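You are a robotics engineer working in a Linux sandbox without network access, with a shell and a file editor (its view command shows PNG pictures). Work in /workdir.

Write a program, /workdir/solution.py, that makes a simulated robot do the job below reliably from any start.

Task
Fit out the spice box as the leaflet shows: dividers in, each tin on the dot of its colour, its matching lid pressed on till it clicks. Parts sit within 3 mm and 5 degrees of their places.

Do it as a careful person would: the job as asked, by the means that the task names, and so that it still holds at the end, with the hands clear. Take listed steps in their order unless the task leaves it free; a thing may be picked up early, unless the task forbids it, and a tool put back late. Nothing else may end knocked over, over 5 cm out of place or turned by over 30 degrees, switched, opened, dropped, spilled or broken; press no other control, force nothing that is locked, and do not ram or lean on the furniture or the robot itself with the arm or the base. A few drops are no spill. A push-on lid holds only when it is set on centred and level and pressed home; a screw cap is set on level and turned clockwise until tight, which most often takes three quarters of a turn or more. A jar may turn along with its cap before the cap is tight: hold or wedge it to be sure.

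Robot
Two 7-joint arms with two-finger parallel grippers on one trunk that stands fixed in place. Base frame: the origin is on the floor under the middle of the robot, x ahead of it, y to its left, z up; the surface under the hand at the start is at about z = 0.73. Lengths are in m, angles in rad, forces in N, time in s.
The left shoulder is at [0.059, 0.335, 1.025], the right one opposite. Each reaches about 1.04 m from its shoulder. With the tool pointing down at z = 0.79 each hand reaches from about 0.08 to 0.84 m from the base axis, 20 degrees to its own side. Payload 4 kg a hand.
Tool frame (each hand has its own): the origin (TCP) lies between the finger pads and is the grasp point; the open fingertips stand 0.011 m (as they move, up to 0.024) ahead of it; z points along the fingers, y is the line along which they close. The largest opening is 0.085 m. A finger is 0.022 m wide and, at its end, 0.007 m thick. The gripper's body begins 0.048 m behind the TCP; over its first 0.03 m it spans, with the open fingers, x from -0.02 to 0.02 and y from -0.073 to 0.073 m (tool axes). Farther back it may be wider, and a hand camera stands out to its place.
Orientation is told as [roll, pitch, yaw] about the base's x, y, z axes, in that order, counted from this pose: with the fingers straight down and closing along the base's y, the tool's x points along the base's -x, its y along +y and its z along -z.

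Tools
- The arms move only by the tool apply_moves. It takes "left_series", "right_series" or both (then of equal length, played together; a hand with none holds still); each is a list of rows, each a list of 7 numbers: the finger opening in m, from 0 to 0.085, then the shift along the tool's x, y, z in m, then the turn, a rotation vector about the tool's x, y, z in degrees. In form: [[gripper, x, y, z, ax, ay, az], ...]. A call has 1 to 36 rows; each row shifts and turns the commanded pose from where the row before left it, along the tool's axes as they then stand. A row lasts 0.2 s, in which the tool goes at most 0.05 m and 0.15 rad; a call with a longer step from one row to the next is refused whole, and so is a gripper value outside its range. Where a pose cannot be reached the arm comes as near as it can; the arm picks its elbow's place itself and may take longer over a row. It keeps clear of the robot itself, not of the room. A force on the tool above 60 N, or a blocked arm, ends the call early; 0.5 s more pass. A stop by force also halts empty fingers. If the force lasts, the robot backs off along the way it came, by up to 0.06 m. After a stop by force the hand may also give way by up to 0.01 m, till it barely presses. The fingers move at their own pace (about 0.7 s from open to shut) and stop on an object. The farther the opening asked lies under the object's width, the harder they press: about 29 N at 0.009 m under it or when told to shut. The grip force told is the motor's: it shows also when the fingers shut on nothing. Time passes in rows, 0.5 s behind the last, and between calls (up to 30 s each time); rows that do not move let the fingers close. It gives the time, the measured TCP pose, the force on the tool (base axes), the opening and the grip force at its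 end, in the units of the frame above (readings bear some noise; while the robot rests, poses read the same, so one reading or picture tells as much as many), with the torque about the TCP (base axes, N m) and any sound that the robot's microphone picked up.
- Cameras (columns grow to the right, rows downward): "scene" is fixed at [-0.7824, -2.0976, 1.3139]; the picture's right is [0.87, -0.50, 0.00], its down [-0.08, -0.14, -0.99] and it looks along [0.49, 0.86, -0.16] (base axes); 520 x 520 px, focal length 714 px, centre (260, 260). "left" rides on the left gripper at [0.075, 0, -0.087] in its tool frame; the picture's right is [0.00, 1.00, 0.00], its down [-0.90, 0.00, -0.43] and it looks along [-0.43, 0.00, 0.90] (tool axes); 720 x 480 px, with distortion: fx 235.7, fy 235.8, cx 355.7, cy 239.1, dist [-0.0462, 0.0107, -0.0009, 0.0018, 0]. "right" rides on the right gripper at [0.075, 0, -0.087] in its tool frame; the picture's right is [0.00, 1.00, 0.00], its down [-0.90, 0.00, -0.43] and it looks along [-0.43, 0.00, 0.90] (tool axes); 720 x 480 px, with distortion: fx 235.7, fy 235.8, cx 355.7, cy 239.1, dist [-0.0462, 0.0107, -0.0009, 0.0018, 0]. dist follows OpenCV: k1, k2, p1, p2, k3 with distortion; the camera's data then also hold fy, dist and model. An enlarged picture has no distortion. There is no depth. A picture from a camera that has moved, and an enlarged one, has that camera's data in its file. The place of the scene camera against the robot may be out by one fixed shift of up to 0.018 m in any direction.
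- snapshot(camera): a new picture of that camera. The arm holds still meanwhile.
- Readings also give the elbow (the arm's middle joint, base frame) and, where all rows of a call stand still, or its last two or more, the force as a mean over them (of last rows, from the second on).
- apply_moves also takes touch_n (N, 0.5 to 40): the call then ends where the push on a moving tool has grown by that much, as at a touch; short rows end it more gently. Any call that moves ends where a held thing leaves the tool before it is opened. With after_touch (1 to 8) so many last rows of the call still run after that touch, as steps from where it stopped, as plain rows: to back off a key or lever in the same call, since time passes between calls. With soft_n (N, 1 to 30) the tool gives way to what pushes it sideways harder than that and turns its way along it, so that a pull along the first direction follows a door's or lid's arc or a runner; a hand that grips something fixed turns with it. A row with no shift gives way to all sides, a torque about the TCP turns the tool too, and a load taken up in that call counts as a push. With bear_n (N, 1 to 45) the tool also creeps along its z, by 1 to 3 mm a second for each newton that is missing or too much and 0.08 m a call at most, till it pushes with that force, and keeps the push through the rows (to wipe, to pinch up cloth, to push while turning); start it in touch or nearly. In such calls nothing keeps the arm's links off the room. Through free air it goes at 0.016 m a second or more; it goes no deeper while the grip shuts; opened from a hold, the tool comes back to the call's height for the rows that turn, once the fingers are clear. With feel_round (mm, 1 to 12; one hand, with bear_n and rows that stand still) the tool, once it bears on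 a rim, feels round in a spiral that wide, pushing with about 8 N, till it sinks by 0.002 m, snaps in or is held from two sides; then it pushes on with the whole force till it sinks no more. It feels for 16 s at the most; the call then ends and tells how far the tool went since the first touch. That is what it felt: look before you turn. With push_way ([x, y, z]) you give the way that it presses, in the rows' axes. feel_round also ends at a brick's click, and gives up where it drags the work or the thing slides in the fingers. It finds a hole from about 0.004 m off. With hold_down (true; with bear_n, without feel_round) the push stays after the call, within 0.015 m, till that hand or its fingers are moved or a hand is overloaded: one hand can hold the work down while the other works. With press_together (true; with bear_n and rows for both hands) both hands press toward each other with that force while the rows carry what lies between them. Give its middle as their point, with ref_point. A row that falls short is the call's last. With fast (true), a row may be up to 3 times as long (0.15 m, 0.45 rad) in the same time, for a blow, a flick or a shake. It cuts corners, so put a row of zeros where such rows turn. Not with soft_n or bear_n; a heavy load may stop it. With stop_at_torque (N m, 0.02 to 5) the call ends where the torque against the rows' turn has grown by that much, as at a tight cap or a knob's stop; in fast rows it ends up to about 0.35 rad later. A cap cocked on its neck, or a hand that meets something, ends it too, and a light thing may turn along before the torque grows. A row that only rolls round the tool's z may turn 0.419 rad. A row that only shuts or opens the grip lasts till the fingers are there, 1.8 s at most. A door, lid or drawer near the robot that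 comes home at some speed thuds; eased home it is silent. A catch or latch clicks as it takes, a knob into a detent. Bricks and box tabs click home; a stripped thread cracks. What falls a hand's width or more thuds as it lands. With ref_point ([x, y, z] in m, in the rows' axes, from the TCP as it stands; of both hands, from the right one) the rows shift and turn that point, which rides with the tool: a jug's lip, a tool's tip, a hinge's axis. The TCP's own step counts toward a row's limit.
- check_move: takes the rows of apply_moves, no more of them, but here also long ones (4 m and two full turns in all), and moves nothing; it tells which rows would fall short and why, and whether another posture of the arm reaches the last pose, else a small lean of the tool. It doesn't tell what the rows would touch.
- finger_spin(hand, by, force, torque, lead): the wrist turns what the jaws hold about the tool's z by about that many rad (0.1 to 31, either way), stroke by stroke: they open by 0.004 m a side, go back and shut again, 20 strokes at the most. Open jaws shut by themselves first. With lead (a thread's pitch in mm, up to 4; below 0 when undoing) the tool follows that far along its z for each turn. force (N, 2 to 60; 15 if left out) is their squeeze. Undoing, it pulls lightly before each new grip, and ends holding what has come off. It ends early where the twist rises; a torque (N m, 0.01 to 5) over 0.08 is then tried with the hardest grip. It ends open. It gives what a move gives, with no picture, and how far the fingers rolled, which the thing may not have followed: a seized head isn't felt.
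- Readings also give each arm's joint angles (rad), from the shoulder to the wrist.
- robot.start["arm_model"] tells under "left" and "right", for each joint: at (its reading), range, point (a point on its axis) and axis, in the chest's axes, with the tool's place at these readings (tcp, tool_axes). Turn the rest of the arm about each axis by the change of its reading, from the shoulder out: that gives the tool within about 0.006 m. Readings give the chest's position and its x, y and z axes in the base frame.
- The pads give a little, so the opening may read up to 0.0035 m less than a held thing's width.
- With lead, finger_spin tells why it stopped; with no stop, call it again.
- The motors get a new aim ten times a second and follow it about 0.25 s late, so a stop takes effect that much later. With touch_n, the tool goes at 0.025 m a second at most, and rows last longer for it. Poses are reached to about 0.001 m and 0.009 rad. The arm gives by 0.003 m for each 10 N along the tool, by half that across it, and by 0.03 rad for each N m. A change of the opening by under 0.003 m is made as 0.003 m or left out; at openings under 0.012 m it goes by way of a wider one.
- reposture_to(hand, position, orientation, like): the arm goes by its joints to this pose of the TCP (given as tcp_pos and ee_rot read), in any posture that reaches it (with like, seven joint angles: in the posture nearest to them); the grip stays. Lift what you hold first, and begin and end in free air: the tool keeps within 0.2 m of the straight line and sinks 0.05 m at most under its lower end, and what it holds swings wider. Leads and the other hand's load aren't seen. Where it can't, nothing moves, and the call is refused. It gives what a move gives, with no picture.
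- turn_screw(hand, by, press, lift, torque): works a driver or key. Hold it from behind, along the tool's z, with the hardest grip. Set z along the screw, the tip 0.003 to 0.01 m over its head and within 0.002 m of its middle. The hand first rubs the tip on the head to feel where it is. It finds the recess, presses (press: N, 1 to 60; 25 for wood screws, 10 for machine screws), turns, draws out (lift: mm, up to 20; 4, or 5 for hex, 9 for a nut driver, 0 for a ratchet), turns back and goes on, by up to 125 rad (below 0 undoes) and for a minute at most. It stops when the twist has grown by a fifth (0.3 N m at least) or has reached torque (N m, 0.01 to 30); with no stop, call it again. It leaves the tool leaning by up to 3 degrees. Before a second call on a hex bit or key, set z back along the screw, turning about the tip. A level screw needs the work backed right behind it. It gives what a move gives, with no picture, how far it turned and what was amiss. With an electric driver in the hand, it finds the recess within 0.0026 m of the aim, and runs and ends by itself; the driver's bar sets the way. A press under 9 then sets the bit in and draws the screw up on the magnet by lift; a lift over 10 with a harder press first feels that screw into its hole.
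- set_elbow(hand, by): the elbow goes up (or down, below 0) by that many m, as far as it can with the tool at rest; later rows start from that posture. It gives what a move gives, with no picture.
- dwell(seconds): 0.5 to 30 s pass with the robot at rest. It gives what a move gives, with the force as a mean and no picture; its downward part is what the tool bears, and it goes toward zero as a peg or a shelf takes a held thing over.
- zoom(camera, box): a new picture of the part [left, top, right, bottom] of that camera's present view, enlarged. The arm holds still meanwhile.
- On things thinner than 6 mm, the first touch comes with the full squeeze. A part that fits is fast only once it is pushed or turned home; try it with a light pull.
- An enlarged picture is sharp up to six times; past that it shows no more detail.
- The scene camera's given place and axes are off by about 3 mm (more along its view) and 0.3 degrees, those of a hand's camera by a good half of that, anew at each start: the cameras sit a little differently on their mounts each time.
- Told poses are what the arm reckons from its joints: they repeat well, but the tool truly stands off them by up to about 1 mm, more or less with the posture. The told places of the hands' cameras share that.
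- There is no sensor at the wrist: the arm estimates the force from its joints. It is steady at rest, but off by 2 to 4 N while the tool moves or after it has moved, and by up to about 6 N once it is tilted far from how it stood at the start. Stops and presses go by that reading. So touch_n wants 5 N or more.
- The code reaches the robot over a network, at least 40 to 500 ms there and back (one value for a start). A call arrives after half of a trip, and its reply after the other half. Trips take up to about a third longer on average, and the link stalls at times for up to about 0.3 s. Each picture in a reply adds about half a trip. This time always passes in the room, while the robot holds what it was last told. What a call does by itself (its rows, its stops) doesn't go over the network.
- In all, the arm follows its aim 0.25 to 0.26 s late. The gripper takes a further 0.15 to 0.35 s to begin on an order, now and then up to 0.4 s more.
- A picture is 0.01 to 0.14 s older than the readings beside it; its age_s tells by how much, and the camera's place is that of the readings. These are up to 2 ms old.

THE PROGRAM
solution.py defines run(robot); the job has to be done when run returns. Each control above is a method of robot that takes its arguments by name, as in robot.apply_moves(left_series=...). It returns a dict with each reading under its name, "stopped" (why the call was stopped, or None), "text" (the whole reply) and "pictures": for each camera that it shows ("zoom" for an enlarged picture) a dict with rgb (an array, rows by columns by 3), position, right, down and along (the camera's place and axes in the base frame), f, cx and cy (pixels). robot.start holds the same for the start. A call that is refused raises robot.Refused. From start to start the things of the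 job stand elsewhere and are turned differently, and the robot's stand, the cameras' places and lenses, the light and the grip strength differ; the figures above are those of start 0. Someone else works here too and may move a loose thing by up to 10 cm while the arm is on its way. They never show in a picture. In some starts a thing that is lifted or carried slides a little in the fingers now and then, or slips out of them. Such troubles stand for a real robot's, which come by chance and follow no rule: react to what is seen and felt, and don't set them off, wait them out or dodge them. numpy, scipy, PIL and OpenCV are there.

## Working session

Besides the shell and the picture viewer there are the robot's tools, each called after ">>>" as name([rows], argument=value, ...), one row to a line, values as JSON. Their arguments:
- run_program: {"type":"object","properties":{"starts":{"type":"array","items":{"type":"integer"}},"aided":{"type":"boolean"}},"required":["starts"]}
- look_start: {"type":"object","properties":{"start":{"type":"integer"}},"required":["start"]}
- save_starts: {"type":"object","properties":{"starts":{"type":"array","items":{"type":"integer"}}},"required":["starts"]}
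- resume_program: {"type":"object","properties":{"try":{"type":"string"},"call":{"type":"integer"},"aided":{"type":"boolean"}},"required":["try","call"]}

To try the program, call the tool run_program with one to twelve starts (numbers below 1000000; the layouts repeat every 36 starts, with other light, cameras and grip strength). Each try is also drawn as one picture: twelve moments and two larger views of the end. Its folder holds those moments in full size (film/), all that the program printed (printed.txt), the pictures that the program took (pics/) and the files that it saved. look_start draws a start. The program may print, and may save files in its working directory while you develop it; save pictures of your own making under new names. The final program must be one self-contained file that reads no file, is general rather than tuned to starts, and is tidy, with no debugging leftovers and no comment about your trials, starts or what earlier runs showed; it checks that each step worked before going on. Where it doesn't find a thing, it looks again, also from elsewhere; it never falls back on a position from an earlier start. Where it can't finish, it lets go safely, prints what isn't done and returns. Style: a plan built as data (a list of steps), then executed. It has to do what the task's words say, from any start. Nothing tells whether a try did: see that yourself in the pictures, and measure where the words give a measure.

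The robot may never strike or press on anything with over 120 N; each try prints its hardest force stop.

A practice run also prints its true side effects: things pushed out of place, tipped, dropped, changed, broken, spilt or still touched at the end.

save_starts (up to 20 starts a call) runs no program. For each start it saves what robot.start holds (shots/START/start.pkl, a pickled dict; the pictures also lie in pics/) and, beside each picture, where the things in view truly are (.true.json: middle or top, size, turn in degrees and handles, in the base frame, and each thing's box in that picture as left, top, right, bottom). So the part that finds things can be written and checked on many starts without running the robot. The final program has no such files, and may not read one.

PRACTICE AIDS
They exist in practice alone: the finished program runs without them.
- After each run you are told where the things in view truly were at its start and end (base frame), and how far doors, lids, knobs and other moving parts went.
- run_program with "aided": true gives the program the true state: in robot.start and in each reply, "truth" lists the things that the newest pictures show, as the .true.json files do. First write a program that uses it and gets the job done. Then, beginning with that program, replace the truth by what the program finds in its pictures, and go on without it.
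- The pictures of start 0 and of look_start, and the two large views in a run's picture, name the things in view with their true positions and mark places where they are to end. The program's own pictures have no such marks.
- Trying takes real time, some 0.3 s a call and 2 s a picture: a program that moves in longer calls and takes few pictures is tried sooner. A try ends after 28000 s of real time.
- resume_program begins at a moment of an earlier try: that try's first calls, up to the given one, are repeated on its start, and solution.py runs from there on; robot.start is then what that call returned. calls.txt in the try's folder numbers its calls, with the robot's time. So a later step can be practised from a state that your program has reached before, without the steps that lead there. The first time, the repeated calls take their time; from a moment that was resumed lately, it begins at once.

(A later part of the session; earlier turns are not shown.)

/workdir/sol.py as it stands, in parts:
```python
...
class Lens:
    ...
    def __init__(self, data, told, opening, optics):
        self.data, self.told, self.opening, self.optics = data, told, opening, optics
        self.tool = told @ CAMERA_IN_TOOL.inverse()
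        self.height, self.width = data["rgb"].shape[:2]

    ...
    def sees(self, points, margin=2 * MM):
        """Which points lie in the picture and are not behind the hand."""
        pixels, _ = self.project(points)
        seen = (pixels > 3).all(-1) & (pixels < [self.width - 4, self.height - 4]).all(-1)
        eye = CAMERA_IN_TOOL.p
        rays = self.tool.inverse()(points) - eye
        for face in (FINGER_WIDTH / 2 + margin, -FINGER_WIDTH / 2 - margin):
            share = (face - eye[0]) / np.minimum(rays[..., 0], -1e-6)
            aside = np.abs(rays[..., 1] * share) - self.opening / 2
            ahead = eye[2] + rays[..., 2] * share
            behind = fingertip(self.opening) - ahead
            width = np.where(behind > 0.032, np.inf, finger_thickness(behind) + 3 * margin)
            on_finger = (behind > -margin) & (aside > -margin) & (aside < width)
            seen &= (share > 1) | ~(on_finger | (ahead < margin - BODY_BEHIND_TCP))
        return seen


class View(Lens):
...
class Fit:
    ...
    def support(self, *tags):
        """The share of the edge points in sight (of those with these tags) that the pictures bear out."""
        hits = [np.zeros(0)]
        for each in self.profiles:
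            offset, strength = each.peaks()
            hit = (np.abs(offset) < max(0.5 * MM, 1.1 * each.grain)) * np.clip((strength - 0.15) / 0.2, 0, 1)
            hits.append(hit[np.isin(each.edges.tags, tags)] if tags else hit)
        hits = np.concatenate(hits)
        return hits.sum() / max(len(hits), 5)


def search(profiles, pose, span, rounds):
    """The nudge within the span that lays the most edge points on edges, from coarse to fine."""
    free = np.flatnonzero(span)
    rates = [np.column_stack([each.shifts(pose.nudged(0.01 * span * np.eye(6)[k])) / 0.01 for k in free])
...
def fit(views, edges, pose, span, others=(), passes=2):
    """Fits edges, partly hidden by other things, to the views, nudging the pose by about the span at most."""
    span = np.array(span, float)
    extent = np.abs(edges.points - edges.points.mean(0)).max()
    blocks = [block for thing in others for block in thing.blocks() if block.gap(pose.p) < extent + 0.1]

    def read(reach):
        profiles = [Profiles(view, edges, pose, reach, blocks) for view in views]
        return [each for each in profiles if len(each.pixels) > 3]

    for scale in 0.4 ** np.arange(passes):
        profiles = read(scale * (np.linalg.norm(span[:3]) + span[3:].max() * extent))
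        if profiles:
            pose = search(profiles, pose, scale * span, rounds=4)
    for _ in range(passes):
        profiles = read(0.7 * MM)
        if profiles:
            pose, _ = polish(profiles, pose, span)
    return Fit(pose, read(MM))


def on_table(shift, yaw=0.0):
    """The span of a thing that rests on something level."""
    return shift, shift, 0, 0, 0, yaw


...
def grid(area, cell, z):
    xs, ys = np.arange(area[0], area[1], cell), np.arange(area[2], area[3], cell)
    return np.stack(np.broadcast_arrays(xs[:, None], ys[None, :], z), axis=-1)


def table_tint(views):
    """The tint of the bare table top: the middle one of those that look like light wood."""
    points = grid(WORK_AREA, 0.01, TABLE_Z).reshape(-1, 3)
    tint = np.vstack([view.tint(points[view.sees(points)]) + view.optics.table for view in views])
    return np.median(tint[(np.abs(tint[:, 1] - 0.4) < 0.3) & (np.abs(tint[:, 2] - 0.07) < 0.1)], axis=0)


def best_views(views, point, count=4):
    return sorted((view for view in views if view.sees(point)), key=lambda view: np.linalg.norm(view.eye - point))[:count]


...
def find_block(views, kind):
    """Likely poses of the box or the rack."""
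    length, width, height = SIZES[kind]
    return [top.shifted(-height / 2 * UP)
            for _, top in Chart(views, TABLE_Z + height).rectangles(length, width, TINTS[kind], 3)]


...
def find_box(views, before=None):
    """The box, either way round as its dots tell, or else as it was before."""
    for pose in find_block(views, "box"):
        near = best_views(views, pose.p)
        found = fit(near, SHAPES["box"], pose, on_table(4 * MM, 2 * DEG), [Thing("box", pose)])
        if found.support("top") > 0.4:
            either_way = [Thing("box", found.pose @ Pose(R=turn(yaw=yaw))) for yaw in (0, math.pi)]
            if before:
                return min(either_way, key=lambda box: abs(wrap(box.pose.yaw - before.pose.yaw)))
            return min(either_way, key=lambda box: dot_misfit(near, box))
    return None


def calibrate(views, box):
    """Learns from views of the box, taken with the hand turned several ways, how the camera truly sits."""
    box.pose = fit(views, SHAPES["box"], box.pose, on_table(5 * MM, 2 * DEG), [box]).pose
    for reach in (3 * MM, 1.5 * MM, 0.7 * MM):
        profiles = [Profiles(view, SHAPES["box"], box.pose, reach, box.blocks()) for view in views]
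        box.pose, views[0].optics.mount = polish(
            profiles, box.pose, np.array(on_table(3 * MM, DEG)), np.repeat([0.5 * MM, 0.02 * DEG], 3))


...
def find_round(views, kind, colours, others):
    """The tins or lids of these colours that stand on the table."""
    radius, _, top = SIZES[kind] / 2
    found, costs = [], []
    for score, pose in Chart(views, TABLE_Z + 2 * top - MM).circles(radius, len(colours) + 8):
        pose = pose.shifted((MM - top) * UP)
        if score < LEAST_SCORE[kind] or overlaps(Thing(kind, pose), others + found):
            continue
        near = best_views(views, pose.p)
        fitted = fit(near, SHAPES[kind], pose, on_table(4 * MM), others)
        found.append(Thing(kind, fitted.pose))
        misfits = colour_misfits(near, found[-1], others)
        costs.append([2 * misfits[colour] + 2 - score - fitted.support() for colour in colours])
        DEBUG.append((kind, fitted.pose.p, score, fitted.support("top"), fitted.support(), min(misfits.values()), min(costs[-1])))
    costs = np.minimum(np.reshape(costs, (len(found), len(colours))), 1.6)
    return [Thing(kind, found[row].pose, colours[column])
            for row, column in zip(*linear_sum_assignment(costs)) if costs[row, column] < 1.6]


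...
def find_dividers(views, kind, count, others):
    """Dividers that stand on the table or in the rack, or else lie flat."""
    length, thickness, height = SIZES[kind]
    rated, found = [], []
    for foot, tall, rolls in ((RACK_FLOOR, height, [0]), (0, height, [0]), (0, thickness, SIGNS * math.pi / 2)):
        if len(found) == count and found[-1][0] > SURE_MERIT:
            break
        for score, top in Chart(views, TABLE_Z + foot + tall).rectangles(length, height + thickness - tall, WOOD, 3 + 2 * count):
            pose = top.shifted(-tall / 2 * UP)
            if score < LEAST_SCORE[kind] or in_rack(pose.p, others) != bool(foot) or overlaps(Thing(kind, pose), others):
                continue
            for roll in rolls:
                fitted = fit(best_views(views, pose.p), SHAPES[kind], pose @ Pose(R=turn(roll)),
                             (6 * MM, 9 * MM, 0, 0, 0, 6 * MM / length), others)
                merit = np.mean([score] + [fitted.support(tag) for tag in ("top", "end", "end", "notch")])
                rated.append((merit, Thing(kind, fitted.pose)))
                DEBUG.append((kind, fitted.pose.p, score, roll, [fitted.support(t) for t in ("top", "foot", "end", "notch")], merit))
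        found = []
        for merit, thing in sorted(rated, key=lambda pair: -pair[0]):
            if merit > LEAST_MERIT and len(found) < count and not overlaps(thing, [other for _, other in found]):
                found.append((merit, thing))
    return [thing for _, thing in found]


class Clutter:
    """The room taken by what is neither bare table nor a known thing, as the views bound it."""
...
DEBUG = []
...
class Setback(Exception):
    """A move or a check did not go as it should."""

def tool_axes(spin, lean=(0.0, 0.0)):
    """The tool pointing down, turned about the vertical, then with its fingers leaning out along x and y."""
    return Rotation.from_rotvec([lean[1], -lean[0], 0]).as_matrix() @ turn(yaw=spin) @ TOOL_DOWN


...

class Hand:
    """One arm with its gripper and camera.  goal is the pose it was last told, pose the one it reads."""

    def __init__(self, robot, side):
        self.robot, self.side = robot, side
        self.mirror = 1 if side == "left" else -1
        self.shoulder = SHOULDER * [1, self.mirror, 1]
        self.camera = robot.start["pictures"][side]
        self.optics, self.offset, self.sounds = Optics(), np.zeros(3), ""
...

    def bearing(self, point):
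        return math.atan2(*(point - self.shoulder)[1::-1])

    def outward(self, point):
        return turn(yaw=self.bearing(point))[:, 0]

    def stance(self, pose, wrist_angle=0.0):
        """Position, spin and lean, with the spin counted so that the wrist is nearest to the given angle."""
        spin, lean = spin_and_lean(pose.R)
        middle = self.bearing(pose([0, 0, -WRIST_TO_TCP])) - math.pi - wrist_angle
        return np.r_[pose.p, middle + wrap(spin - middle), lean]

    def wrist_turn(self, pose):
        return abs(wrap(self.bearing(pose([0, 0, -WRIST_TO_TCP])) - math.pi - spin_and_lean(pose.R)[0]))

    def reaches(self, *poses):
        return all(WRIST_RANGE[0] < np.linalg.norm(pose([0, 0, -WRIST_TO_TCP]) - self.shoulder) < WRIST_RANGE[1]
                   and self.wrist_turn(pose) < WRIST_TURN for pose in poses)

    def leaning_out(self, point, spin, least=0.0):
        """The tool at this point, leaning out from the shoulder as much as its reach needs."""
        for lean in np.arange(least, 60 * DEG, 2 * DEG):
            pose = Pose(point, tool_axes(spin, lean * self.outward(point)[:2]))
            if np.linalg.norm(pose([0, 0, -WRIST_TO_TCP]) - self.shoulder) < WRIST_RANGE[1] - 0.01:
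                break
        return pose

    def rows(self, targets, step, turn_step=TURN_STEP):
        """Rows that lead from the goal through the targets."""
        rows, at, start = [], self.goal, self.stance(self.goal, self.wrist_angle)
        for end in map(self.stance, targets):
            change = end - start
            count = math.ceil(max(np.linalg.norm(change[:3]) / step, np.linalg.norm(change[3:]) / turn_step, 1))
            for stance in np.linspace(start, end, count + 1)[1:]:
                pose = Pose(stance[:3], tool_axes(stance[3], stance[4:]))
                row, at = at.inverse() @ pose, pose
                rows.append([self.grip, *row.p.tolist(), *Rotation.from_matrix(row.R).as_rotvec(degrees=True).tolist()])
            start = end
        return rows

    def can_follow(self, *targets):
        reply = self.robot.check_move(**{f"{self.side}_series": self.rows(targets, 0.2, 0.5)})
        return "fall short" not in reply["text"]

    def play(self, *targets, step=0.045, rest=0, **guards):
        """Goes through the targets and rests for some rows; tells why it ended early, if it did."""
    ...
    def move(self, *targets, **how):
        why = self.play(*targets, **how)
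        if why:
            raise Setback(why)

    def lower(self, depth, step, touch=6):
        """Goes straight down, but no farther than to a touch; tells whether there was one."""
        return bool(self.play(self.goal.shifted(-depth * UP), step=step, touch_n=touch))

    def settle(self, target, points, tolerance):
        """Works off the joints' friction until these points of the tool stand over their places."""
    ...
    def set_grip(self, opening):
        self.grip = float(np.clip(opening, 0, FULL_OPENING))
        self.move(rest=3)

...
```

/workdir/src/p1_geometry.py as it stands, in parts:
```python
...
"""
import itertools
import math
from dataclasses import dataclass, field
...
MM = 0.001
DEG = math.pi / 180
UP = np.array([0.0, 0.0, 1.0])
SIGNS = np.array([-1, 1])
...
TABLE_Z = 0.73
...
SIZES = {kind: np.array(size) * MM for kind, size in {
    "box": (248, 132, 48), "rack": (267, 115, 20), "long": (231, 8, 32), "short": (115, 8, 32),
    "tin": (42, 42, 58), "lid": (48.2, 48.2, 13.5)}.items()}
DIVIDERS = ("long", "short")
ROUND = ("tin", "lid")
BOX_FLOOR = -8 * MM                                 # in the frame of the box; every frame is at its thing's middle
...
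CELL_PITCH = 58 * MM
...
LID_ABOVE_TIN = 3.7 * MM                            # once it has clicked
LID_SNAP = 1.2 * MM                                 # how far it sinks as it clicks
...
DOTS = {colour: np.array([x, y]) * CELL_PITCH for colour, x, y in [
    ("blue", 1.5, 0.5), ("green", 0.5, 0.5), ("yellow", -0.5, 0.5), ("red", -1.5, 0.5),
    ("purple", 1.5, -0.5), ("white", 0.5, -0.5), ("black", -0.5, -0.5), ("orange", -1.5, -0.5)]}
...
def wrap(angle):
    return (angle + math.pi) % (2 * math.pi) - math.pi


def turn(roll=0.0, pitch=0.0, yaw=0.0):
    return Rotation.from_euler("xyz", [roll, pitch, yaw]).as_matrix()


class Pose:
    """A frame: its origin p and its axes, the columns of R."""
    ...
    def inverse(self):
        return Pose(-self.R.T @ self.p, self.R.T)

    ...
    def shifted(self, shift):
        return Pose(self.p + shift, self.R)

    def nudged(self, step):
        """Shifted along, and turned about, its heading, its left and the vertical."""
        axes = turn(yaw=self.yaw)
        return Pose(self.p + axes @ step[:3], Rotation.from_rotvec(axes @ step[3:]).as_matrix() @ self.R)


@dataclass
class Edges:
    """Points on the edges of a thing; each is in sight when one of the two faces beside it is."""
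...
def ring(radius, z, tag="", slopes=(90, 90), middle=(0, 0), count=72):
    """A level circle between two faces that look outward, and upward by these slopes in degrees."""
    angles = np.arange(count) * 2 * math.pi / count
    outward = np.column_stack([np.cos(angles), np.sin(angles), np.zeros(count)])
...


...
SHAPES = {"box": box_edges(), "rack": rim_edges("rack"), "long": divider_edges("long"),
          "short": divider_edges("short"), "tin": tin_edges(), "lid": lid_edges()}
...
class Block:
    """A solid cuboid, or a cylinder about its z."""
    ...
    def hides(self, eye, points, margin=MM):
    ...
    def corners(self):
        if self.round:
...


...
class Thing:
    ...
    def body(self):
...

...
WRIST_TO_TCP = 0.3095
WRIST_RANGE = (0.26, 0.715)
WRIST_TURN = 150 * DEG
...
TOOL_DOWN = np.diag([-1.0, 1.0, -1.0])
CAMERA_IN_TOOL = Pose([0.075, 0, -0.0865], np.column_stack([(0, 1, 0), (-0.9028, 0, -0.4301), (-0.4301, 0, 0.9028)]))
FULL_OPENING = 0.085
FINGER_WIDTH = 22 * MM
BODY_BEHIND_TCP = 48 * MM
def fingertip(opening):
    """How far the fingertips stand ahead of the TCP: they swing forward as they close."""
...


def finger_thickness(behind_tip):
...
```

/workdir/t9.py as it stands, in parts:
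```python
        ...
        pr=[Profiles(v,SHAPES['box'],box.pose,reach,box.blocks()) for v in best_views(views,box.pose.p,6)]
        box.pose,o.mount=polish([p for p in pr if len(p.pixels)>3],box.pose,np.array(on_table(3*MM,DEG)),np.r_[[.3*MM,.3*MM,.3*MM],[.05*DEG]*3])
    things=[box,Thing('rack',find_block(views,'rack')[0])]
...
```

```bash
cd /workdir; python3 - <<'EOF'
p='/workdir/src/p1_geometry.py'
s=open(p).read()
a=s.index('    def nudged(self, step):'); b=s.index('@dataclass\nclass Edges')
s=s[:a]+'''    def nudged(self, step):
        """Shifted along, and turned about, its own axes."""
        return self @ Pose(step[:3], Rotation.from_rotvec(step[3:]).as_matrix())


'''+s[b:]
s+='''

@functools.lru_cache
def hand_outline(opening):
    """Points on the outside of the fingers, the gripper, the wrist and the camera, in the tool's frame."""
    fingers = [(x * (FINGER_WIDTH / 2 if behind < 0.04 else 0.02), side * y, fingertip(opening) - behind)
               for behind in np.array([0, 9, 17, 20, 28, 36, 46, 58, 70]) * MM
               for y in (opening / 2, min(opening / 2 + finger_thickness(behind), 0.073))
               for x in (-1, -0.5, 0, 0.5, 1) for side in SIGNS]
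    camera = list(itertools.product((0.05, 0.075, 0.10), (-0.03, 0, 0.03), (-0.07, -0.11)))
    return np.vstack([fingers, camera, *(ring(0.045, -back, count=12).points for back in (0.08, 0.14, 0.2, 0.3))])
'''
s=s.replace("import itertools\n","import functools\nimport itertools\n")
open(p,'w').write(s)

p='/workdir/src/p2_vision.py'
s=open(p).read()
a=s.index('def on_table(')
s=s[:a]+'''def level_span(pose, along, across, yaw=0.0):
    """The span, in its own axes, of a thing that rests on something level."""
    upward = np.abs(pose.R[2]) > 0.7
    return np.r_[np.where(upward, 0, [along, across, across]), np.where(upward, yaw, 0)]
'''
s=s.replace('''    for scale in 0.4 ** np.arange(passes):
        profiles = read(scale * (np.linalg.norm(span[:3]) + span[3:].max() * extent))
        if profiles:
            pose = search(profiles, pose, scale * span, rounds=4)
    for _ in range(passes):
''','''    sweep = span * np.repeat([1, extent], 3)
    for scale in 0.4 ** np.arange(passes if sweep.max() > MM else 0):
        profiles = read(scale * (np.linalg.norm(sweep[:3]) + sweep[3:].max()))
        if profiles:
            pose = search(profiles, pose, scale * span * (sweep > MM), rounds=4)
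    for _ in range(2):
''')
s=s.replace('''        return hits.sum() / max(len(hits), 5)
''','''        return hits.sum() / max(len(hits), 5)

    def even_support(self):
        """The support, with each kind of edge that is in sight counting alike."""
        return np.mean([self.support(tag) for tag in {tag for each in self.profiles for tag in each.edges.tags}] or [0])
''')
s=s.replace('''        self.tool = told @ CAMERA_IN_TOOL.inverse()
''','''        self.tool, self.load = told @ CAMERA_IN_TOOL.inverse(), None
''')
s=s.replace('''(ahead < margin - BODY_BEHIND_TCP))
''','''(ahead < margin - BODY_BEHIND_TCP))
        if self.load:
            seen &= ~self.load.hides(self.eye, np.reshape(points, (-1, 3)), margin).reshape(seen.shape)
''').replace("are not behind the hand.","are not behind the hand or its load.")
open(p,'w').write(s)

p='/workdir/src/p3_scene.py'
s=open(p).read()
s=s.replace("pose, on_table(4 * MM, 2 * DEG)","pose, level_span(pose, 4 * MM, 4 * MM, 2 * DEG)")
s=s.replace("box.pose, on_table(5 * MM, 2 * DEG), [box]","box.pose, span, [box]").replace("np.array(on_table(3 * MM, DEG))","span")
s=s.replace('''    box.pose = fit(views, SHAPES["box"]''','''    span = level_span(box.pose, 5 * MM, 5 * MM, 2 * DEG)
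    box.pose = fit(views, SHAPES["box"]''')
s=s.replace("pose, on_table(4 * MM), others","pose, level_span(pose, 4 * MM, 4 * MM), others")
s=s.replace('''                fitted = fit(best_views(views, pose.p), SHAPES[kind], pose @ Pose(R=turn(roll)),
                             (6 * MM, 9 * MM, 0, 0, 0, 6 * MM / length), others)''','''                guess = pose @ Pose(R=turn(roll))
                span = level_span(guess, 6 * MM, 9 * MM, 6 * MM / length)
                fitted = fit(best_views(views, pose.p), SHAPES[kind], guess, span, others)''')
open(p,'w').write(s)
s=open('/workdir/t9.py').read().replace("np.array(on_table(3*MM,DEG))","level_span(box.pose,3*MM,3*MM,DEG)"); open('/workdir/t9.py','w').write(s)

p='/workdir/src/p4_arm.py'
s=open(p).read()
a=s.index('def tool_axes('); b=s.index('class Hand')
s=s[:a]+'''def tool_axes(spin, roll=0.0, pitch=0.0):
    """The tool pointing down, leaning by a roll and a pitch, then turned about the vertical."""
    return turn(roll, pitch, spin) @ TOOL_DOWN


def tool_angles(pose):
    """Spin, roll and pitch."""
    return np.roll(Rotation.from_matrix(pose.R @ TOOL_DOWN).as_euler("xyz"), 1)


def leans(pose):
    return pose.R[2, 2] > -math.cos(4 * DEG)


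'''+s[b:]
a=s.index('    def bearing('); b=s.index('    def rows(')
s=s[:a]+'''    def bearing(self, point):
        return math.atan2(*(point - self.shoulder)[1::-1])

    def stretch(self, pose):
        return np.linalg.norm(pose([0, 0, -WRIST_TO_TCP]) - self.shoulder)

    def wrist_turn(self, pose):
        """About how far the last joint is turned at this pose."""
        return wrap(self.bearing(pose([0, 0, -WRIST_TO_TCP])) - math.pi - (pose @ Pose(R=TOOL_DOWN)).yaw)

    def reaches(self, *poses):
        return all(WRIST_RANGE[0] < self.stretch(pose) < WRIST_RANGE[1] and abs(self.wrist_turn(pose)) < WRIST_TURN
                   for pose in poses)

    def stance(self, pose, wrist_angle=0.0):
        """Position, spin, roll and pitch, with the spin counted so that the last joint is nearest to this angle."""
        spin, roll, pitch = tool_angles(pose)
        middle = self.bearing(pose([0, 0, -WRIST_TO_TCP])) - math.pi - wrist_angle
        return np.r_[pose.p, middle + wrap(spin - middle), roll, pitch]

    def leaning_out(self, point, spin):
        """The tool at this point, leaning out from the shoulder as much as its reach needs."""
        sideways = turn(yaw=self.bearing(point))[:, 1]
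        for lean in np.arange(0, 60 * DEG, 2 * DEG):
            pose = Pose(point, Rotation.from_rotvec(-lean * sideways).as_matrix() @ tool_axes(spin))
            if self.stretch(pose) < WRIST_RANGE[1] - 0.01:
                break
        return pose

    def way_to(self, target):
        """A leaning tool does its turning well within reach."""
        def drawn_in(pose):
            out = (pose.p - self.shoulder) * [1, 1, 0]
            return pose.shifted(out * min(0, 0.45 / np.linalg.norm(out) - 1))

        turning = abs(self.stance(target)[3] - self.stance(self.goal, self.wrist_angle)[3]) > 30 * DEG
        return [drawn_in(self.goal), drawn_in(target), target] if turning and (leans(self.goal) or leans(target)) else [target]

'''+s[b:]
s=s.replace("tool_axes(stance[3], stance[4:])","tool_axes(*stance[3:])")
open(p,'w').write(s)
EOF
cat > src/p5_plan.py <<'EOF'
# ---------------------------------------------------------------- the plan

@dataclass(frozen=True)
class Step:
    """A part, and where it goes in the frame of the box."""
    kind: str
    colour: str
    spot: tuple
    yaw: float = 0.0

    def __str__(self):
        return str(Thing(self.kind, Pose(), self.colour))

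    @property
    def home(self):
        height = SIZES[self.kind][2]
        top = SIZES["tin"][2] + LID_ABOVE_TIN if self.kind == "lid" else height
        return Pose([*self.spot, BOX_FLOOR + top - height / 2], turn(yaw=self.yaw))


PLAN = [Step("long", "", (0, 0)),
        *(Step("short", "", (slot * CELL_PITCH, 0), math.pi / 2) for slot in (-1, 0, 1)),
        *(Step("tin", colour, tuple(dot)) for colour, dot in DOTS.items()),
        *(Step("lid", colour, tuple(dot)) for colour, dot in DOTS.items())]

HOVER = 0.10                                        # the hand travels and looks from this far over its grasps
GRIP_DEPTH = {"long": 17 * MM, "short": 17 * MM, "tin": 20 * MM, "lid": 11.5 * MM}
GRIP_ALONG = {"long": (0, -29 * MM, 29 * MM), "short": (28 * MM, -28 * MM), "tin": (0,), "lid": (0,)}
RELEASE = 8 * MM
PITCHES = np.array([0, 6, -6, 12, -12, 18, -18, 24, -24, 30, -30, 36, -36, 42, -42]) * DEG
ROLLS = np.array([0, 3, -3, 6, -6, 9, -9, 12, -12, 16, -16]) * DEG


def above(pose):
    return pose.shifted(HOVER * UP)


def lies_flat(thing):
    return thing.kind in DIVIDERS and thing.pose.tilt > 45 * DEG


def alike_poses(kind, pose):
    """The poses in which a part is the same as in this one."""
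    return [Pose(pose.p, turn(yaw=yaw) @ pose.R) for yaw in np.arange(0, 360, 15 if kind in ROUND else 180) * DEG]


@dataclass
class Grasp:
    cost: float
    tool: Pose
    width: float
    opening: float


class Table:
    """What stands where: the box with the parts fitted into it, the loose parts, and the rest."""

    def __init__(self):
        self.box, self.rack, self.clutter = None, None, None
        self.loose, self.fitted = [], {}

    def things(self, without=()):
        inside = [Thing(step.kind, self.box.pose @ pose, step.colour) for step, pose in self.fitted.items()
                  if step not in without]
        return [thing for thing in [self.box, self.rack, *inside, *self.loose] if thing and thing not in without]

    def missing(self, kind, load=None):
        """The colours of the parts of this kind that are neither in the box nor in the hand."""
        colours = [step.colour for step in PLAN if step.kind == kind and step not in self.fitted]
        if load and load.kind == kind:
            colours.remove(load.colour)
        return colours

    def find(self, views, load):
        """Finds the loose parts afresh; tells whether all are there."""
        self.loose = []
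        self.rack = next((Thing("rack", pose) for pose in find_block(views, "rack")), None)
        for kind in ("lid", "tin"):
            self.loose += find_round(views, kind, self.missing(kind, load), self.things())
        for kind in DIVIDERS:
            self.loose += find_dividers(views, kind, len(self.missing(kind, load)), self.things())
        self.clutter = Clutter(views, self.things())
        return len(self.loose) + len(self.fitted) + bool(load) == len(PLAN)

    def crowding(self, points, blocks, roomy=7 * MM):
        """A cost for coming near other things; there is no going through the known ones."""
        gap = min([block.gap(points).min() for block in blocks] + [roomy])
        if gap < 0.8 * MM:
            return math.inf
        return (3 * (roomy - gap) + max(0, roomy + 6 * MM - self.clutter.gap(points).min())) / MM

    def blocks_near(self, point, without=()):
        return [block for thing in self.things(without) for block in thing.blocks() if block.gap(point) < 0.2]

    def ranked(self, hand, grasps, without):
        """The grasps that the hand can reach and has room for, the best first."""
        grasps = [grasp for grasp in grasps if hand.reaches(grasp.tool, above(grasp.tool))]
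        blocks = self.blocks_near(grasps[0].tool.p, without) if grasps else []
        for grasp in grasps:
            grasp.cost += self.crowding(grasp.tool(hand_outline(grasp.opening)), blocks)
            grasp.cost += 0.6 * hand.wrist_turn(grasp.tool) ** 2
        return sorted((grasp for grasp in grasps if grasp.cost < math.inf), key=lambda grasp: grasp.cost)

    def grasp_at(self, thing, spin, along, roll, pitch):
        """The tool's pose with the pads on the top of a part, and the fingertips clear of what it rests in."""
        half = np.abs(turn(yaw=-thing.pose.yaw) @ thing.pose.R).round() @ SIZES[thing.kind] / 2
        depth, axes = min(GRIP_DEPTH[thing.kind], 2 * half[2]), tool_axes(spin, roll, pitch)
        middle = thing.pose.p + turn(yaw=spin) @ [-along, 0, half[2] - depth / 2]
        tool = Pose(middle + axes[:, 2] * (depth / 2 - fingertip(2 * half[1])), axes)
        floor = max([TABLE_Z] + [thing.pose.p[2] + thing.body.half[2] for thing in (self.box, self.rack)
                                 if thing and thing.body.gap([*middle[:2], thing.pose.p[2]]) < -5 * MM])
        lowest = tool(hand_outline(2 * half[1]))[:, 2].min()
        return tool.shifted(max(0, floor + 1.8 * MM - lowest) * UP), 2 * half[1]

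    def grasps(self, hand, thing, without):
        length = SIZES[thing.kind][0]
        alongs = np.arange(14 * MM - length / 2, length / 2 - 10 * MM, 8 * MM) if lies_flat(thing) else GRIP_ALONG[thing.kind]
        grasps = []
        for pose, (rank, along) in itertools.product(alike_poses(thing.kind, thing.pose), enumerate(alongs)):
            leans_tried = itertools.product([0] if thing.kind in ROUND else ROLLS, PITCHES)
            for roll, pitch in sorted(leans_tried, key=lambda lean: 2 * abs(lean[0]) + abs(lean[1])):
                tool, width = self.grasp_at(thing, pose.yaw, along, roll, pitch)
                if hand.reaches(tool, above(tool)):
                    cost = (2 * abs(roll) + abs(pitch)) / DEG + (0.2 * abs(along) / MM if lies_flat(thing) else 12 * rank)
                    grasps += [Grasp(cost + extra, tool, width, width + gap) for gap, extra in ((16 * MM, 0), (7 * MM, 12))]
                    break
        return self.ranked(hand, grasps, without)

    def free_places(self, thing, near):
        """Poses on the bare table, standing upright with room all round, the best first."""
        points = grid(PARKING_AREA, 0.02, TABLE_Z + SIZES[thing.kind][2] / 2).reshape(-1, 3)
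        reach = SIZES[thing.kind][0] / 2 - SIZES[thing.kind][1] / 2
        blocks, places = [block for other in self.things([thing]) for block in other.blocks()], []
        for yaw in np.arange(0, math.pi, math.pi if thing.kind in ROUND else math.pi / 8):
            spine = points[:, None] + np.linspace(-reach, reach, 13)[:, None] * turn(yaw=yaw)[:, 0]
            spine[..., 2] = TABLE_Z + 4 * MM
            gaps = np.min([block.gap(spine) for block in blocks] + [self.box.body.gap(spine), self.clutter.gap(spine)], axis=(0, 2))
            gaps -= SIZES[thing.kind][1] / 2
            costs = 8 * np.maximum(0.05 - gaps, 0) + 0.5 * np.linalg.norm(points - near, axis=1)
            places += [(cost, Pose(point, turn(yaw=yaw))) for cost, point, gap in zip(costs, points, gaps) if gap > 0.02]
        return [pose for _, pose in sorted(places, key=lambda place: place[0])]


PARKING_AREA = (0.32, 0.66, -0.10, 0.78)
EOF
cat > src/p6_job.py <<'EOF'
# ---------------------------------------------------------------- the job

RIGHT_PARK = Pose([0.30, -0.42, 1.08], tool_axes(-70 * DEG))
SURVEY_Z = 0.945
SURVEYS = [[(x, y, -90 * DEG) for row, y in enumerate((0.74, 0.52, 0.30, 0.08, -0.14)) for x in (0.40, 0.58, 0.76)[::(-1) ** row]],
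           [(x, y, -180 * DEG) for row, y in enumerate((-0.06, 0.14, 0.34, 0.54, 0.74)) for x in (0.68, 0.52, 0.36)[::(-1) ** row]]]
SLIDE_SPAN = np.array([10 * MM, 0.3 * MM, 14 * MM, 0, 14 * DEG, 0])
PRESS_LIMIT = 40
TRIES = 6


@dataclass
class Load:
    """A part in a hand: its pose in the tool's frame as reckoned, and as the camera shows it."""
    thing: Thing
    width: float
    held: Pose
    shown: Pose = None


class Job:
    def __init__(self, robot):
        self.hand, self.helper = Hand(robot, "left"), Hand(robot, "right")
        self.table, self.load, self.calibrated = Table(), None, False

    # ------------------------------------------------------------ looking

    def look(self, points=None):
        view = self.hand.look(points)
        if self.load:
            view.load = Thing(self.load.thing.kind, view.tool @ self.load.held).body
        return view

    def look_from(self, pose, points=None):
        self.hand.move(*self.hand.way_to(pose), rest=2)
        return self.look(points)

    def calibrate(self):
        box, views = self.table.box, []
        for spin, height in ((-90, 0.20), (-180, 0.28), (-270, 0.20), (-225, 0.24)):
            eye = np.r_[box.pose.p[:2], TABLE_Z + height + 0.01]
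            pose = self.hand.leaning_out(eye - tool_axes(spin * DEG) @ CAMERA_IN_TOOL.p, spin * DEG)
            views.append(self.look_from(pose, box.body.corners()))
        calibrate(views, box)
        self.calibrated = True

    def survey(self):
        """Looks the table over, and again from elsewhere if something isn't found."""
        table, views = self.table, []
        if not self.load:
            self.hand.grip = FULL_OPENING
        for stops in SURVEYS:
            views += [self.look_from(self.hand.leaning_out(np.array([x, y, SURVEY_Z]), spin)) for x, y, spin in stops]
            self.hand.optics.table = table_tint(views)
            box = find_box(views, table.box)
            if box:
                table.box = box
                if not self.calibrated:
                    self.calibrate()
                if table.find(views, self.load and self.load.thing):
                    return
        if not table.box:
            raise Setback("the box is nowhere in sight")

    def sight(self, thing, span, without):
        """Fits a thing where it is thought to be, in an enlarged picture."""
        edges = SHAPES[thing.kind]
        view = self.look(Block(thing.pose, thing.body.half + span[:3].max(), thing.body.round).corners())
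        return fit([view], edges, thing.pose, span, self.table.things(without), passes=3)

    def locate(self, thing, without=(), shift=8 * MM):
        yaw = 0 if thing.kind in ROUND else shift / SIZES[thing.kind][0]
        found = self.sight(thing, level_span(thing.pose, shift, shift, yaw), without)
        if found.support("top") < 0.5:
            raise Lost(f"the {thing} is not where it was")
        thing.pose = found.pose
        return found

    # ------------------------------------------------------------ taking and holding

    def first_within_reach(self, hand, grasps):
        return next((grasp for grasp in grasps[:8] if hand.can_follow(*hand.way_to(above(grasp.tool)), grasp.tool)), None)

    def take(self, thing, without):
        """Grips a part and lifts it."""
        hand = self.hand
        grasp = self.first_within_reach(hand, self.table.grasps(hand, thing, without))
        if not grasp:
            raise Setback(f"there is no room to grip the {thing}")
        hand.grip = grasp.opening
        hand.move(*hand.way_to(above(grasp.tool)), rest=2)
        before = thing.pose
        self.locate(thing, without)
        tool = thing.pose @ before.inverse() @ grasp.tool
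        self.reach_down(hand, tool, SIZES[thing.kind][2] + 6 * MM if thing.kind != "tin" else 0.03)
        hand.set_grip(grasp.width - 12 * MM)
        self.table.loose = [other for other in self.table.loose if other is not thing]
        self.load = Load(thing, grasp.width, self.squared(hand.pose.inverse() @ thing.pose, thing))
        if not self.holds():
            raise Lost(f"the fingers did not close on the {thing}")
        if not lies_flat(thing):
            self.learn_load()
        hand.move(hand.goal.shifted(15 * MM * UP), step=5 * MM)
        hand.move(above(tool))

    def reach_down(self, hand, tool, care):
        """Brings the open fingers down round a part, feeling its way over the last stretch."""
        hand.move(tool.shifted(max(care, 0.06) * UP), rest=1)
        hand.settle(tool.shifted(max(care, 0.06) * UP), hand_outline(hand.grip)[:20], 1.0 * MM)
        touched = hand.lower(max(care, 0.06), step=5 * MM)
        if touched and hand.pose.p[2] > tool.p[2] + 2 * MM or abs(hand.opening - hand.grip) > 3 * MM:
            raise Lost("the fingers met something on their way down")

    @staticmethod
    def squared(held, thing):
        """The pads centre a part and set its faces square to them."""
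        if thing.kind in ROUND:
            across = held.R.T @ [0, 1, 0]
            held = held @ Pose(R=turn(yaw=math.atan2(-across[0], across[1])))
        axis = held.R[:, np.argmax(np.abs(held.R[1]))]
        twist = Rotation.from_rotvec(np.cross(axis, [0, np.sign(axis[1]), 0])).as_matrix()
        return Pose(held.p * [1, 0, 1], twist @ held.R)

    def holds(self):
        return abs(self.hand.opening - self.load.width + MM) < 3 * MM

    def look_at_load(self):
        thing = Thing(self.load.thing.kind, self.hand.pose @ self.load.held)
        return self.hand.look(Block(thing.pose, thing.body.half + 5 * MM, thing.body.round).corners())

    def learn_load(self):
        """Notes how a part that has just been gripped looks in the fingers."""
        load, view = self.load, self.look_at_load()
        edges, yaw = SHAPES[load.thing.kind], DEG if load.thing.kind in DIVIDERS else 0
        found = fit([view], edges, view.tool @ load.held, (2 * MM, 1.5 * MM, 0.8 * MM, 0, 0.4 * DEG, yaw))
        load.shown = view.tool.inverse() @ found.pose
        offset = load.held.inverse() @ load.shown
        if found.support() < 0.5:
            raise Lost(f"the {load.thing} does not sit in the fingers as it should")
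        load.held = load.held @ Pose(offset.p * [0, 1, 0], turn(yaw=offset.yaw))

    def check_load(self):
        """Follows any slide of the part in the fingers."""
        load = self.load
        if not self.holds():
            raise Lost(f"the {load.thing} has slipped out of the fingers")
        view = self.look_at_load()
        kept, slid = (fit([view], SHAPES[load.thing.kind], view.tool @ load.shown, span, passes=3)
                      for span in (SLIDE_SPAN * 0.01, SLIDE_SPAN))
        if slid.even_support() > kept.even_support() + 0.1:
            shown = view.tool.inverse() @ slid.pose
            load.held, load.shown = shown @ load.shown.inverse() @ load.held, shown

    # ------------------------------------------------------------ putting down

    def placing(self, hand, load, target, without=()):
        """The best of the tool's poses that put the load at this pose, or at one like it."""
        grasps = [Grasp(0.3 * abs(hand.stance(tool)[3] - hand.stance(hand.goal)[3]), tool, load.width, load.width + RELEASE)
                  for tool in (pose @ load.held.inverse() for pose in alike_poses(load.thing.kind, target))]
        grasp = self.first_within_reach(hand, self.table.ranked(hand, grasps, without))
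        return grasp and grasp.tool

    def let_go(self, hand, load):
        hand.set_grip(load.width + RELEASE)
        self.load = None
        hand.move(hand.goal.shifted(0.025 * UP), step=8 * MM)
        hand.move(hand.goal.shifted((HOVER - 0.025) * UP), rest=1)

    def park(self, hand, load, near):
        """Stands the load on a free place of the table."""
        for place in self.table.free_places(load.thing, near)[:400]:
            tool = self.hand.reaches(Pose(place.p + 0.13 * UP, tool_axes(math.pi))) and self.placing(hand, load, place)
            if tool:
                break
        else:
            raise Setback(f"there is no free place for the {load.thing}")
        hand.move(*hand.way_to(above(tool)), tool.shifted(0.06 * UP), rest=1)
        hand.lower(0.04, step=5 * MM) or hand.lower(0.028, step=2 * MM)
        load.thing.pose = tool @ load.held
        self.table.loose.append(load.thing)
        self.let_go(hand, load)

    def target(self, step):
        """Where the part must go, as seen from over that place: a lid on its tin, the rest in the box."""
        table = self.table
        if step.kind != "lid":
            self.locate(table.box, shift=5 * MM)
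            return table.box.pose @ step.home
        under = Step("tin", step.colour, step.spot)
        tin = Thing("tin", table.box.pose @ table.fitted[under], step.colour)
        self.locate(tin, [under], shift=5 * MM)
        table.fitted[under] = table.box.pose.inverse() @ tin.pose
        return Pose([*tin.pose.p[:2], (table.box.pose @ step.home).p[2] + LID_SNAP], table.box.pose.R)

    def set_in(self, step):
        """Sets the load into its place and lets it go; tells whether the hand had room for that."""
        hand, load = self.hand, self.load
        entry = 10 * MM if step.kind == "lid" else SIZES["long"][2]
        for _ in range(4):
            self.check_load()
            tool = self.placing(hand, load, self.table.box.pose @ step.home)
            if not tool:
                return False
            hand.move(*hand.way_to(above(tool)), rest=2)
            target = self.target(step)
            target = min(alike_poses(step.kind, target), key=lambda pose: abs(wrap(pose.yaw - (tool @ load.held).yaw)))
            self.check_load()
            tool = target @ load.held.inverse()
            near = tool.shifted((entry + 4 * MM) * UP)
            hand.move(near, rest=2)
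            foot = load.held(SIZES[step.kind] / 2 * [[1, 0, -1], [-1, 0, -1]])
            hand.settle(near, foot, (0.7 if step.kind == "tin" else 0.45) * MM)
            hand.lower(entry + 8 * MM, step=2.5 * MM)
            if hand.pose(load.held.p)[2] < target.p[2] + 2 * MM and self.holds():
                self.table.fitted[step] = self.table.box.pose.inverse() @ target
                self.let_go(hand, load)
                return True
            hand.move(hand.goal.shifted(entry * UP), step=8 * MM)
            hand.move(above(tool))
        raise Setback(f"the {step} does not go into its place")

    def press(self, point):
        """Presses on a point with the shut fingertips until it clicks; tells whether it did."""
        hand = self.hand
        hand.grip = 0.0
        spin = tool_angles(hand.goal)[0]
        start = Pose(point + (fingertip(0) + 5 * MM) * UP, tool_axes(spin))
        hand.move(above(start).shifted(-0.05 * UP), rest=3)
        hand.move(start, rest=2)
        hand.settle(start, np.array([[0, 0, fingertip(0)]]), 1.5 * MM)
        rest_force = hand.force[2]
        hand.lower(9 * MM, step=2 * MM, touch=5)
        start, spot = hand.goal, hand.pose([0, 0, fingertip(0)])
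        inward = -turn(yaw=hand.bearing(point))[:, 0]
        for _ in range(14):
            if "snap" in hand.sounds or hand.force[2] - rest_force > PRESS_LIMIT:
                break
            drift = (hand.pose([0, 0, fingertip(0)]) - spot) * [1, 1, 0]
            hand.move(hand.goal.shifted(3.5 * MM * (0.14 * inward - UP) - drift), rest=2)
        hand.move(start, start.shifted(3 * MM * UP), step=4 * MM)
        hand.move(start.shifted(0.085 * UP), rest=1)
        return "snap" in hand.sounds

    def misplacement(self, step):
        """How far a fitted part is seen to sit from its place."""
        table = self.table
        thing = Thing(step.kind, table.box.pose @ table.fitted[step], step.colour)
        span = level_span(thing.pose, 6 * MM, 6 * MM) if step.kind in ROUND else np.array([MM, MM, 5 * MM, 0, 2 * DEG, 0])
        found = self.sight(thing, span, [step])
        if found.support("top") < 0.5:
            return math.inf
        table.fitted[step] = table.box.pose.inverse() @ found.pose
        ends = SIZES[step.kind] / 2 * [[1, 0, 0], [-1, 0, 0]] * (step.kind in DIVIDERS)
        home = min(alike_poses(step.kind, step.home), key=lambda pose: abs(wrap(pose.yaw - table.fitted[step].yaw)))
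        return np.linalg.norm(table.fitted[step](ends) - home(ends), axis=1).max()

    # ------------------------------------------------------------ the steps

    def fetch(self, step):
        """Takes the part for a step into the hand."""
        parts = [thing for thing in self.table.loose if (thing.kind, thing.colour) == (step.kind, step.colour)]
        if not parts:
            raise Lost(f"the {step} is nowhere in sight")
        thing = min(parts, key=lambda part: lies_flat(part) + np.linalg.norm(part.pose.p - self.table.box.pose.p))
        self.take(thing, [thing])

    def fit_part(self, step):
        if not self.load:
            self.fetch(step)
        self.hand.sounds = ""
        if not self.set_in(step):
            self.park(self.hand, self.load, self.table.box.pose.p)
            raise Setback(f"the {step} needs another grip")
        if step.kind == "lid":
            if not self.press((self.table.box.pose @ self.table.fitted[step])([0, 0, SIZES["lid"][2] / 2])):
                raise Setback(f"the {step} did not click")
            self.table.fitted[step].p[2] = step.home.p[2]
        self.misplacement(step)

    def carry_out(self, step):
        lost = not self.table.clutter
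        for _ in range(TRIES):
            try:
                if lost:
                    self.survey()
                self.fit_part(step)
                return True
            except Setback as setback:
                print(f"{step}: {setback}")
                if step in self.table.fitted:
                    return False
                lost = isinstance(setback, Lost) or bool(self.load and not self.holds())
                self.back_off()
        return False

    def back_off(self):
        """Lets go of what isn't held well, and gets the hand up into free air."""
        hand = self.hand
        if self.load and (not self.holds() or not self.load.shown):
            hand.set_grip(max(hand.opening, self.load.width) + RELEASE)
            self.load = None
        rise = TABLE_Z + HOVER + 0.03 - hand.pose.p[2]
        hand.goal = hand.pose
        if rise > 0:
            hand.play(hand.goal.shifted(rise * UP), step=0.02)

    def run(self):
        self.helper.play(RIGHT_PARK)
        for number, step in enumerate(PLAN):
            if not self.carry_out(step):
                print("Not done:", ", ".join(map(str, PLAN[number:])))
                break


def run(robot):
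    Job(robot).run()
EOF
python3 - <<'EOF'
p='/workdir/src/p4_arm.py'
s=open(p).read()
s=s.replace('''def tool_axes(''','''class Lost(Setback):
    """A setback after which it is no longer known where things are."""


def tool_axes(''',1)
open(p,'w').write(s)
EOF
cat > dbg.py <<'EOF'
# ---- development log
import pickle, time, sys
np.set_printoptions(precision=2, suppress=True, linewidth=200)
LOG=open('log.txt','w'); CALLS=[0]; CLOCK=[0]; PICS=[0]
def log(*a): print(f'[{CALLS[0]} {CLOCK[0]:.0f}s]',*a,file=LOG,flush=True)
class Spy:
    def __init__(s,r): s.r=r; s.start=r.start; s.Refused=r.Refused
    def __getattr__(s,n):
        f=getattr(s.r,n)
        def call(**k):
            d=f(**k); CALLS[0]+=1; CLOCK[0]=d.get('clock',CLOCK[0]); PICS[0]+=len(d.get('pictures') or {})
            news=[l for l in d['text'].split('\n') if not l.startswith(('left_','right_','chest','clock')) and 'joints allow' not in l and 'every row' not in l and 'changed by as much' not in l]
            if news and n not in('zoom','snapshot'): log('   NEWS',n,str(news)[:260])
            return d
        return call
def pp(P): return f'{P.p*1000} rpy{Rotation.from_matrix(P.R).as_euler("xyz",degrees=True)}'
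def wrapm(cls,name,before=None,after=None):
    f=getattr(cls,name)
    def g(self,*a,**k):
        st=before(self,*a,**k) if before else None
        try: r=f(self,*a,**k)
        except Setback as e:
            if name in('fit_part','survey'): log('SETBACK',type(e).__name__,e)
            raise
        if after: after(self,r,st,*a,**k)
        return r
    setattr(cls,name,g)
_fit=fit
def fit(views,edges,pose,span,others=(),passes=2):
    r=_fit(views,edges,pose,span,others,passes)
    who=sys._getframe(1).f_code.co_name
    if len(views)==1 and not who.startswith('find'):
        e=pose.inverse()@r.pose; kind=[k for k,v in SHAPES.items() if v is edges][0]
        log(f'   fit {who} {kind} pic{PICS[0]-1} d={e.p*1000} r={Rotation.from_matrix(e.R).as_rotvec(degrees=True)} sup={r.support():.2f} top={r.support("top"):.2f} even={r.even_support():.2f} n={sum(len(p.pixels) for p in r.profiles)}')
        FITS.append(dict(pic=PICS[0]-1,who=who,kind=kind,pose=(pose.p,pose.R),out=(r.pose.p,r.pose.R),span=span,opening=views[0].opening,others=[(t.kind,t.pose.p,t.pose.R,t.colour) for t in others],
            load=views[0].load and (views[0].load.pose.p,views[0].load.pose.R,views[0].load.half,views[0].load.round),mount=(views[0].optics.mount.p,views[0].optics.mount.R),table=views[0].optics.table))
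    return r
FITS=[]
def _found(s,r,st,views,load):
    log('found',r,len(s.loose),'box',pp(s.box.pose),'mount',pp(views[0].optics.mount),'table',views[0].optics.table)
    log('   ',' '.join(f'{t.colour[:3]}{t.kind[0]}{"F" if t.pose.tilt>.7 else ""}({t.pose.p[0]*1000:.0f},{t.pose.p[1]*1000:.0f})' for t in s.loose))
    for d in DEBUG: print('      cand',d[0],np.round(d[1]*1000),np.hstack(d[2:]),file=LOG)
    DEBUG.clear()
wrapm(Table,'find',after=_found)
wrapm(Job,'survey',before=lambda s:log('survey from pic',PICS[0]))
wrapm(Job,'fit_part',before=lambda s,step:log('==',step))
wrapm(Job,'first_within_reach',after=lambda s,r,st,h,g:log('   choice',len(g),r and f'cost {r.cost:.1f} at {r.tool.p*1000} ang {tool_angles(r.tool)/DEG} open {r.opening*1000:.0f}'))
wrapm(Job,'misplacement',after=lambda s,r,st,step:log(f'   MISPLACED {step} {r*1000:.2f}',(s.table.fitted[step].p-step.home.p)*1000))
wrapm(Job,'park',before=lambda s,h,l,n:log('   park',l.thing))
wrapm(Hand,'lower',after=lambda s,r,st,depth,**k:log(f'   lower {depth*1000:.0f} touched={r} went={(st[2]-s.pose.p[2])*1000:.1f} drift={(s.pose.p-st)[:2]*1000} F={s.force} w={s.opening*1000:.1f}/{s.grip*1000:.1f}'),before=lambda s,*a,**k:s.pose.p.copy())
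wrapm(Hand,'settle',before=lambda s,*a:CALLS[0],after=lambda s,r,st,t,pts,tol:log(f'   settle n={CALLS[0]-st} err={np.linalg.norm((t(pts)-s.pose(pts))[:,:2],axis=1).max()*1000:.2f} dz={(s.pose.p-t.p)[2]*1000:.1f}'))
wrapm(Hand,'set_grip',after=lambda s,r,st,o:log(f'   grip {o*1000:.0f} -> {s.opening*1000:.1f}'))
def _mv(s,r,st,*a,**k):
    if sys._getframe(2).f_code.co_name=='press' and k.get('rest')==2: log('      press tip',s.pose([0,0,fingertip(0)])*1000,'F',s.force)
wrapm(Hand,'move',after=_mv)
def run(robot):
    t0=time.time()
    try: Job(Spy(robot)).run()
    finally: log('end; real',round(time.time()-t0),'pics',PICS[0]); pickle.dump(FITS,open('fits.pkl','wb'))
EOF
./build.sh dbg.py; python3 -m py_compile solution.py; cat > t14.py <<'EOF'
import sys,time,pickle
from sol import *
np.set_printoptions(precision=1,suppress=True,linewidth=170)
class R: start=pickle.load(open('shots/1/start.pkl','rb'))
h=Hand(R,'left')
for s in sys.argv[1:]:
    things,cl=pickle.load(open(f'view/scene{s}.pkl','rb')); T=Table(); T.box,T.rack=things[:2]; T.loose=things[2:]; T.clutter=cl
    out=[]; t0=time.time()
    for t in T.loose:
        g=T.grasps(h,t,[t])
        if not g or g[0].cost>8: out.append(f'{t}@{t.pose.p[:2]*1000} '+(f'c{g[0].cost:.0f} {tool_angles(g[0].tool)/DEG} o{(g[0].opening-g[0].width)*1000:.0f}' if g else 'NONE'))
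    print('==',s,f'{time.time()-t0:.1f}s',' | '.join(out))
EOF
python3 t14.py 0 1 2 3 7 11 13 16 18 22 25 35
```

```text
== 0 0.3s blue lid@[778.5 -11. ] c18 [150.   0.  18.] o16 | white lid@[ 693.7 -114.7] c20 [105.   0.  18.] o16 | long divider@[671.7 311.9] c12 [-92.4   0.    0. ] o16 | short divider@[714.9 385.1] c13 [87.5  0.   0. ] o16 | short divider@[740.4 591.2] c14 [97.6 -6.   0. ] o16
== 1 0.3s long divider@[677.9 298.8] c12 [90.1  0.   0. ] o16 | short divider@[717.7 225.1] c12 [90.  0.  0.] o16 | short divider@[725.7  49.7] c13 [80.5 -6.   0. ] o16 | short divider@[717.6 373.5] c16 [90.  0.  0.] o16
== 2 0.3s orange lid@[756.2 -68.9] c18 [150.   0.  18.] o16 | purple tin@[721.1 680. ] c12 [-150.    0.   12.] o16 | long divider@[674.5 346.9] c13 [-88.9   0.    0. ] o16 | short divider@[742.9 583.4] c14 [-58.   6.   0.] o16 | short divider@[754.1 348.3] c29 [-89.   0.   0.] o16
== 3 0.3s yellow tin@[727.8 654.6] c12 [-150.    0.   12.] o16 | long divider@[679.5 301.3] c12 [90.  0.  0.] o16 | short divider@[759.1 301.4] c36 [89.9 -3.   0. ] o16
== 7 0.4s green lid@[749.  -83.6] c23 [150.   0.  18.] o16 | white lid@[813.3  26.7] c24 [165.   0.  24.] o16 | orange tin@[752.6 621.5] c12 [-150.    0.   12.] o16 | black tin@[790.3 701.1] c24 [-150.    0.   24.] o16 | long divider@[780.4 301.5] c30 [90. -6.  0.] o16 | short divider@[882.9 628.8] c42 [-170.8    0.    42. ] o16
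== 11 0.4s long divider@[679.9 297.2] c12 [90.  0.  0.] o16 | short divider@[702.2 133.8] c31 [178.6   0.    0. ] o7 | short divider@[759.7 297.5] c38 [-90.2   3.    0. ] o16 | short divider@[719.7 371.6] c18 [89.9  0.   0. ] o16
== 13 0.3s purple lid@[721.3 -17.8] c12 [150.   0.  12.] o16 | yellow tin@[700. 721.] c12 [-150.    0.   12.] o16 | short divider@[720.8 275.6] c12 [89.8  0.   0. ] o16
== 16 0.4s yellow lid@[835.1  -2.9] c30 [150.   0.  30.] o16 | red tin@[766.5 514.2] c12 [-165.    0.   12.] o16 | black tin@[807.5 590.6] c18 [-165.    0.   18.] o16 | white tin@[732.4 703.6] c18 [-150.    0.   18.] o16 | long divider@[723.9 309.2] c12 [92.7  0.   0. ] o16 | short divider@[767.3 237.2] c22 [-87.4   3.    0. ] o16 | short divider@[760.3 104.5] c12 [163.2   0.   12. ] o16
== 18 0.4s green lid@[645.3 221.6] c11 [165.   0.   0.] o16 | black lid@[738.6  26.8] c12 [150.   0.  12.] o16 | orange tin@[629.8 782.4] c12 [-135.    0.   12.] o16 | long divider@[695.2 316.1] c36 [89.9  0.   0. ] o7 | short divider@[746.9 593.3] c10 [50.  0. -6.] o16 | short divider@[742.9 719.7] c32 [ 86.1   0.  -30. ] o16
== 22 0.3s orange lid@[724.7 -72. ] c18 [135.   0.  18.] o16 | red lid@[812.9 -26.3] c24 [150.   0.  24.] o16 | green tin@[812.9 608.6] c24 [-165.    0.   24.] o16 | long divider@[729.3 304.1] c12 [90.1  0.   0. ] o16 | short divider@[809.  304.9] c63 [ 90.1 -12.   -0. ] o7 | short divider@[769.3 230.6] c22 [-90.   3.   0.] o16 | short divider@[769.1 379.3] c21 [-89.9   3.    0. ] o16
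== 25 0.3s white lid@[819.9  84. ] c18 [165.   0.  18.] o16 | orange tin@[772.1 708. ] c24 [-150.    0.   24.] o16 | white tin@[852.1 627.6] c30 [-165.    0.   30.] o16 | long divider@[729.1 349.5] c12 [-90.1   0.    0. ] o16 | short divider@[808.6 350.5] c65 [-90.1  12.    0. ] o7
== 35 0.3s orange lid@[768.2   9.8] c18 [150.   0.  18.] o16 | blue tin@[765.9 584. ] c12 [-165.    0.   12.] o16 | long divider@[681.3 302.7] c12 [90.1  0.   0. ] o16 | short divider@[760.9 303.5] c38 [-90.   3.   0.] o16
```

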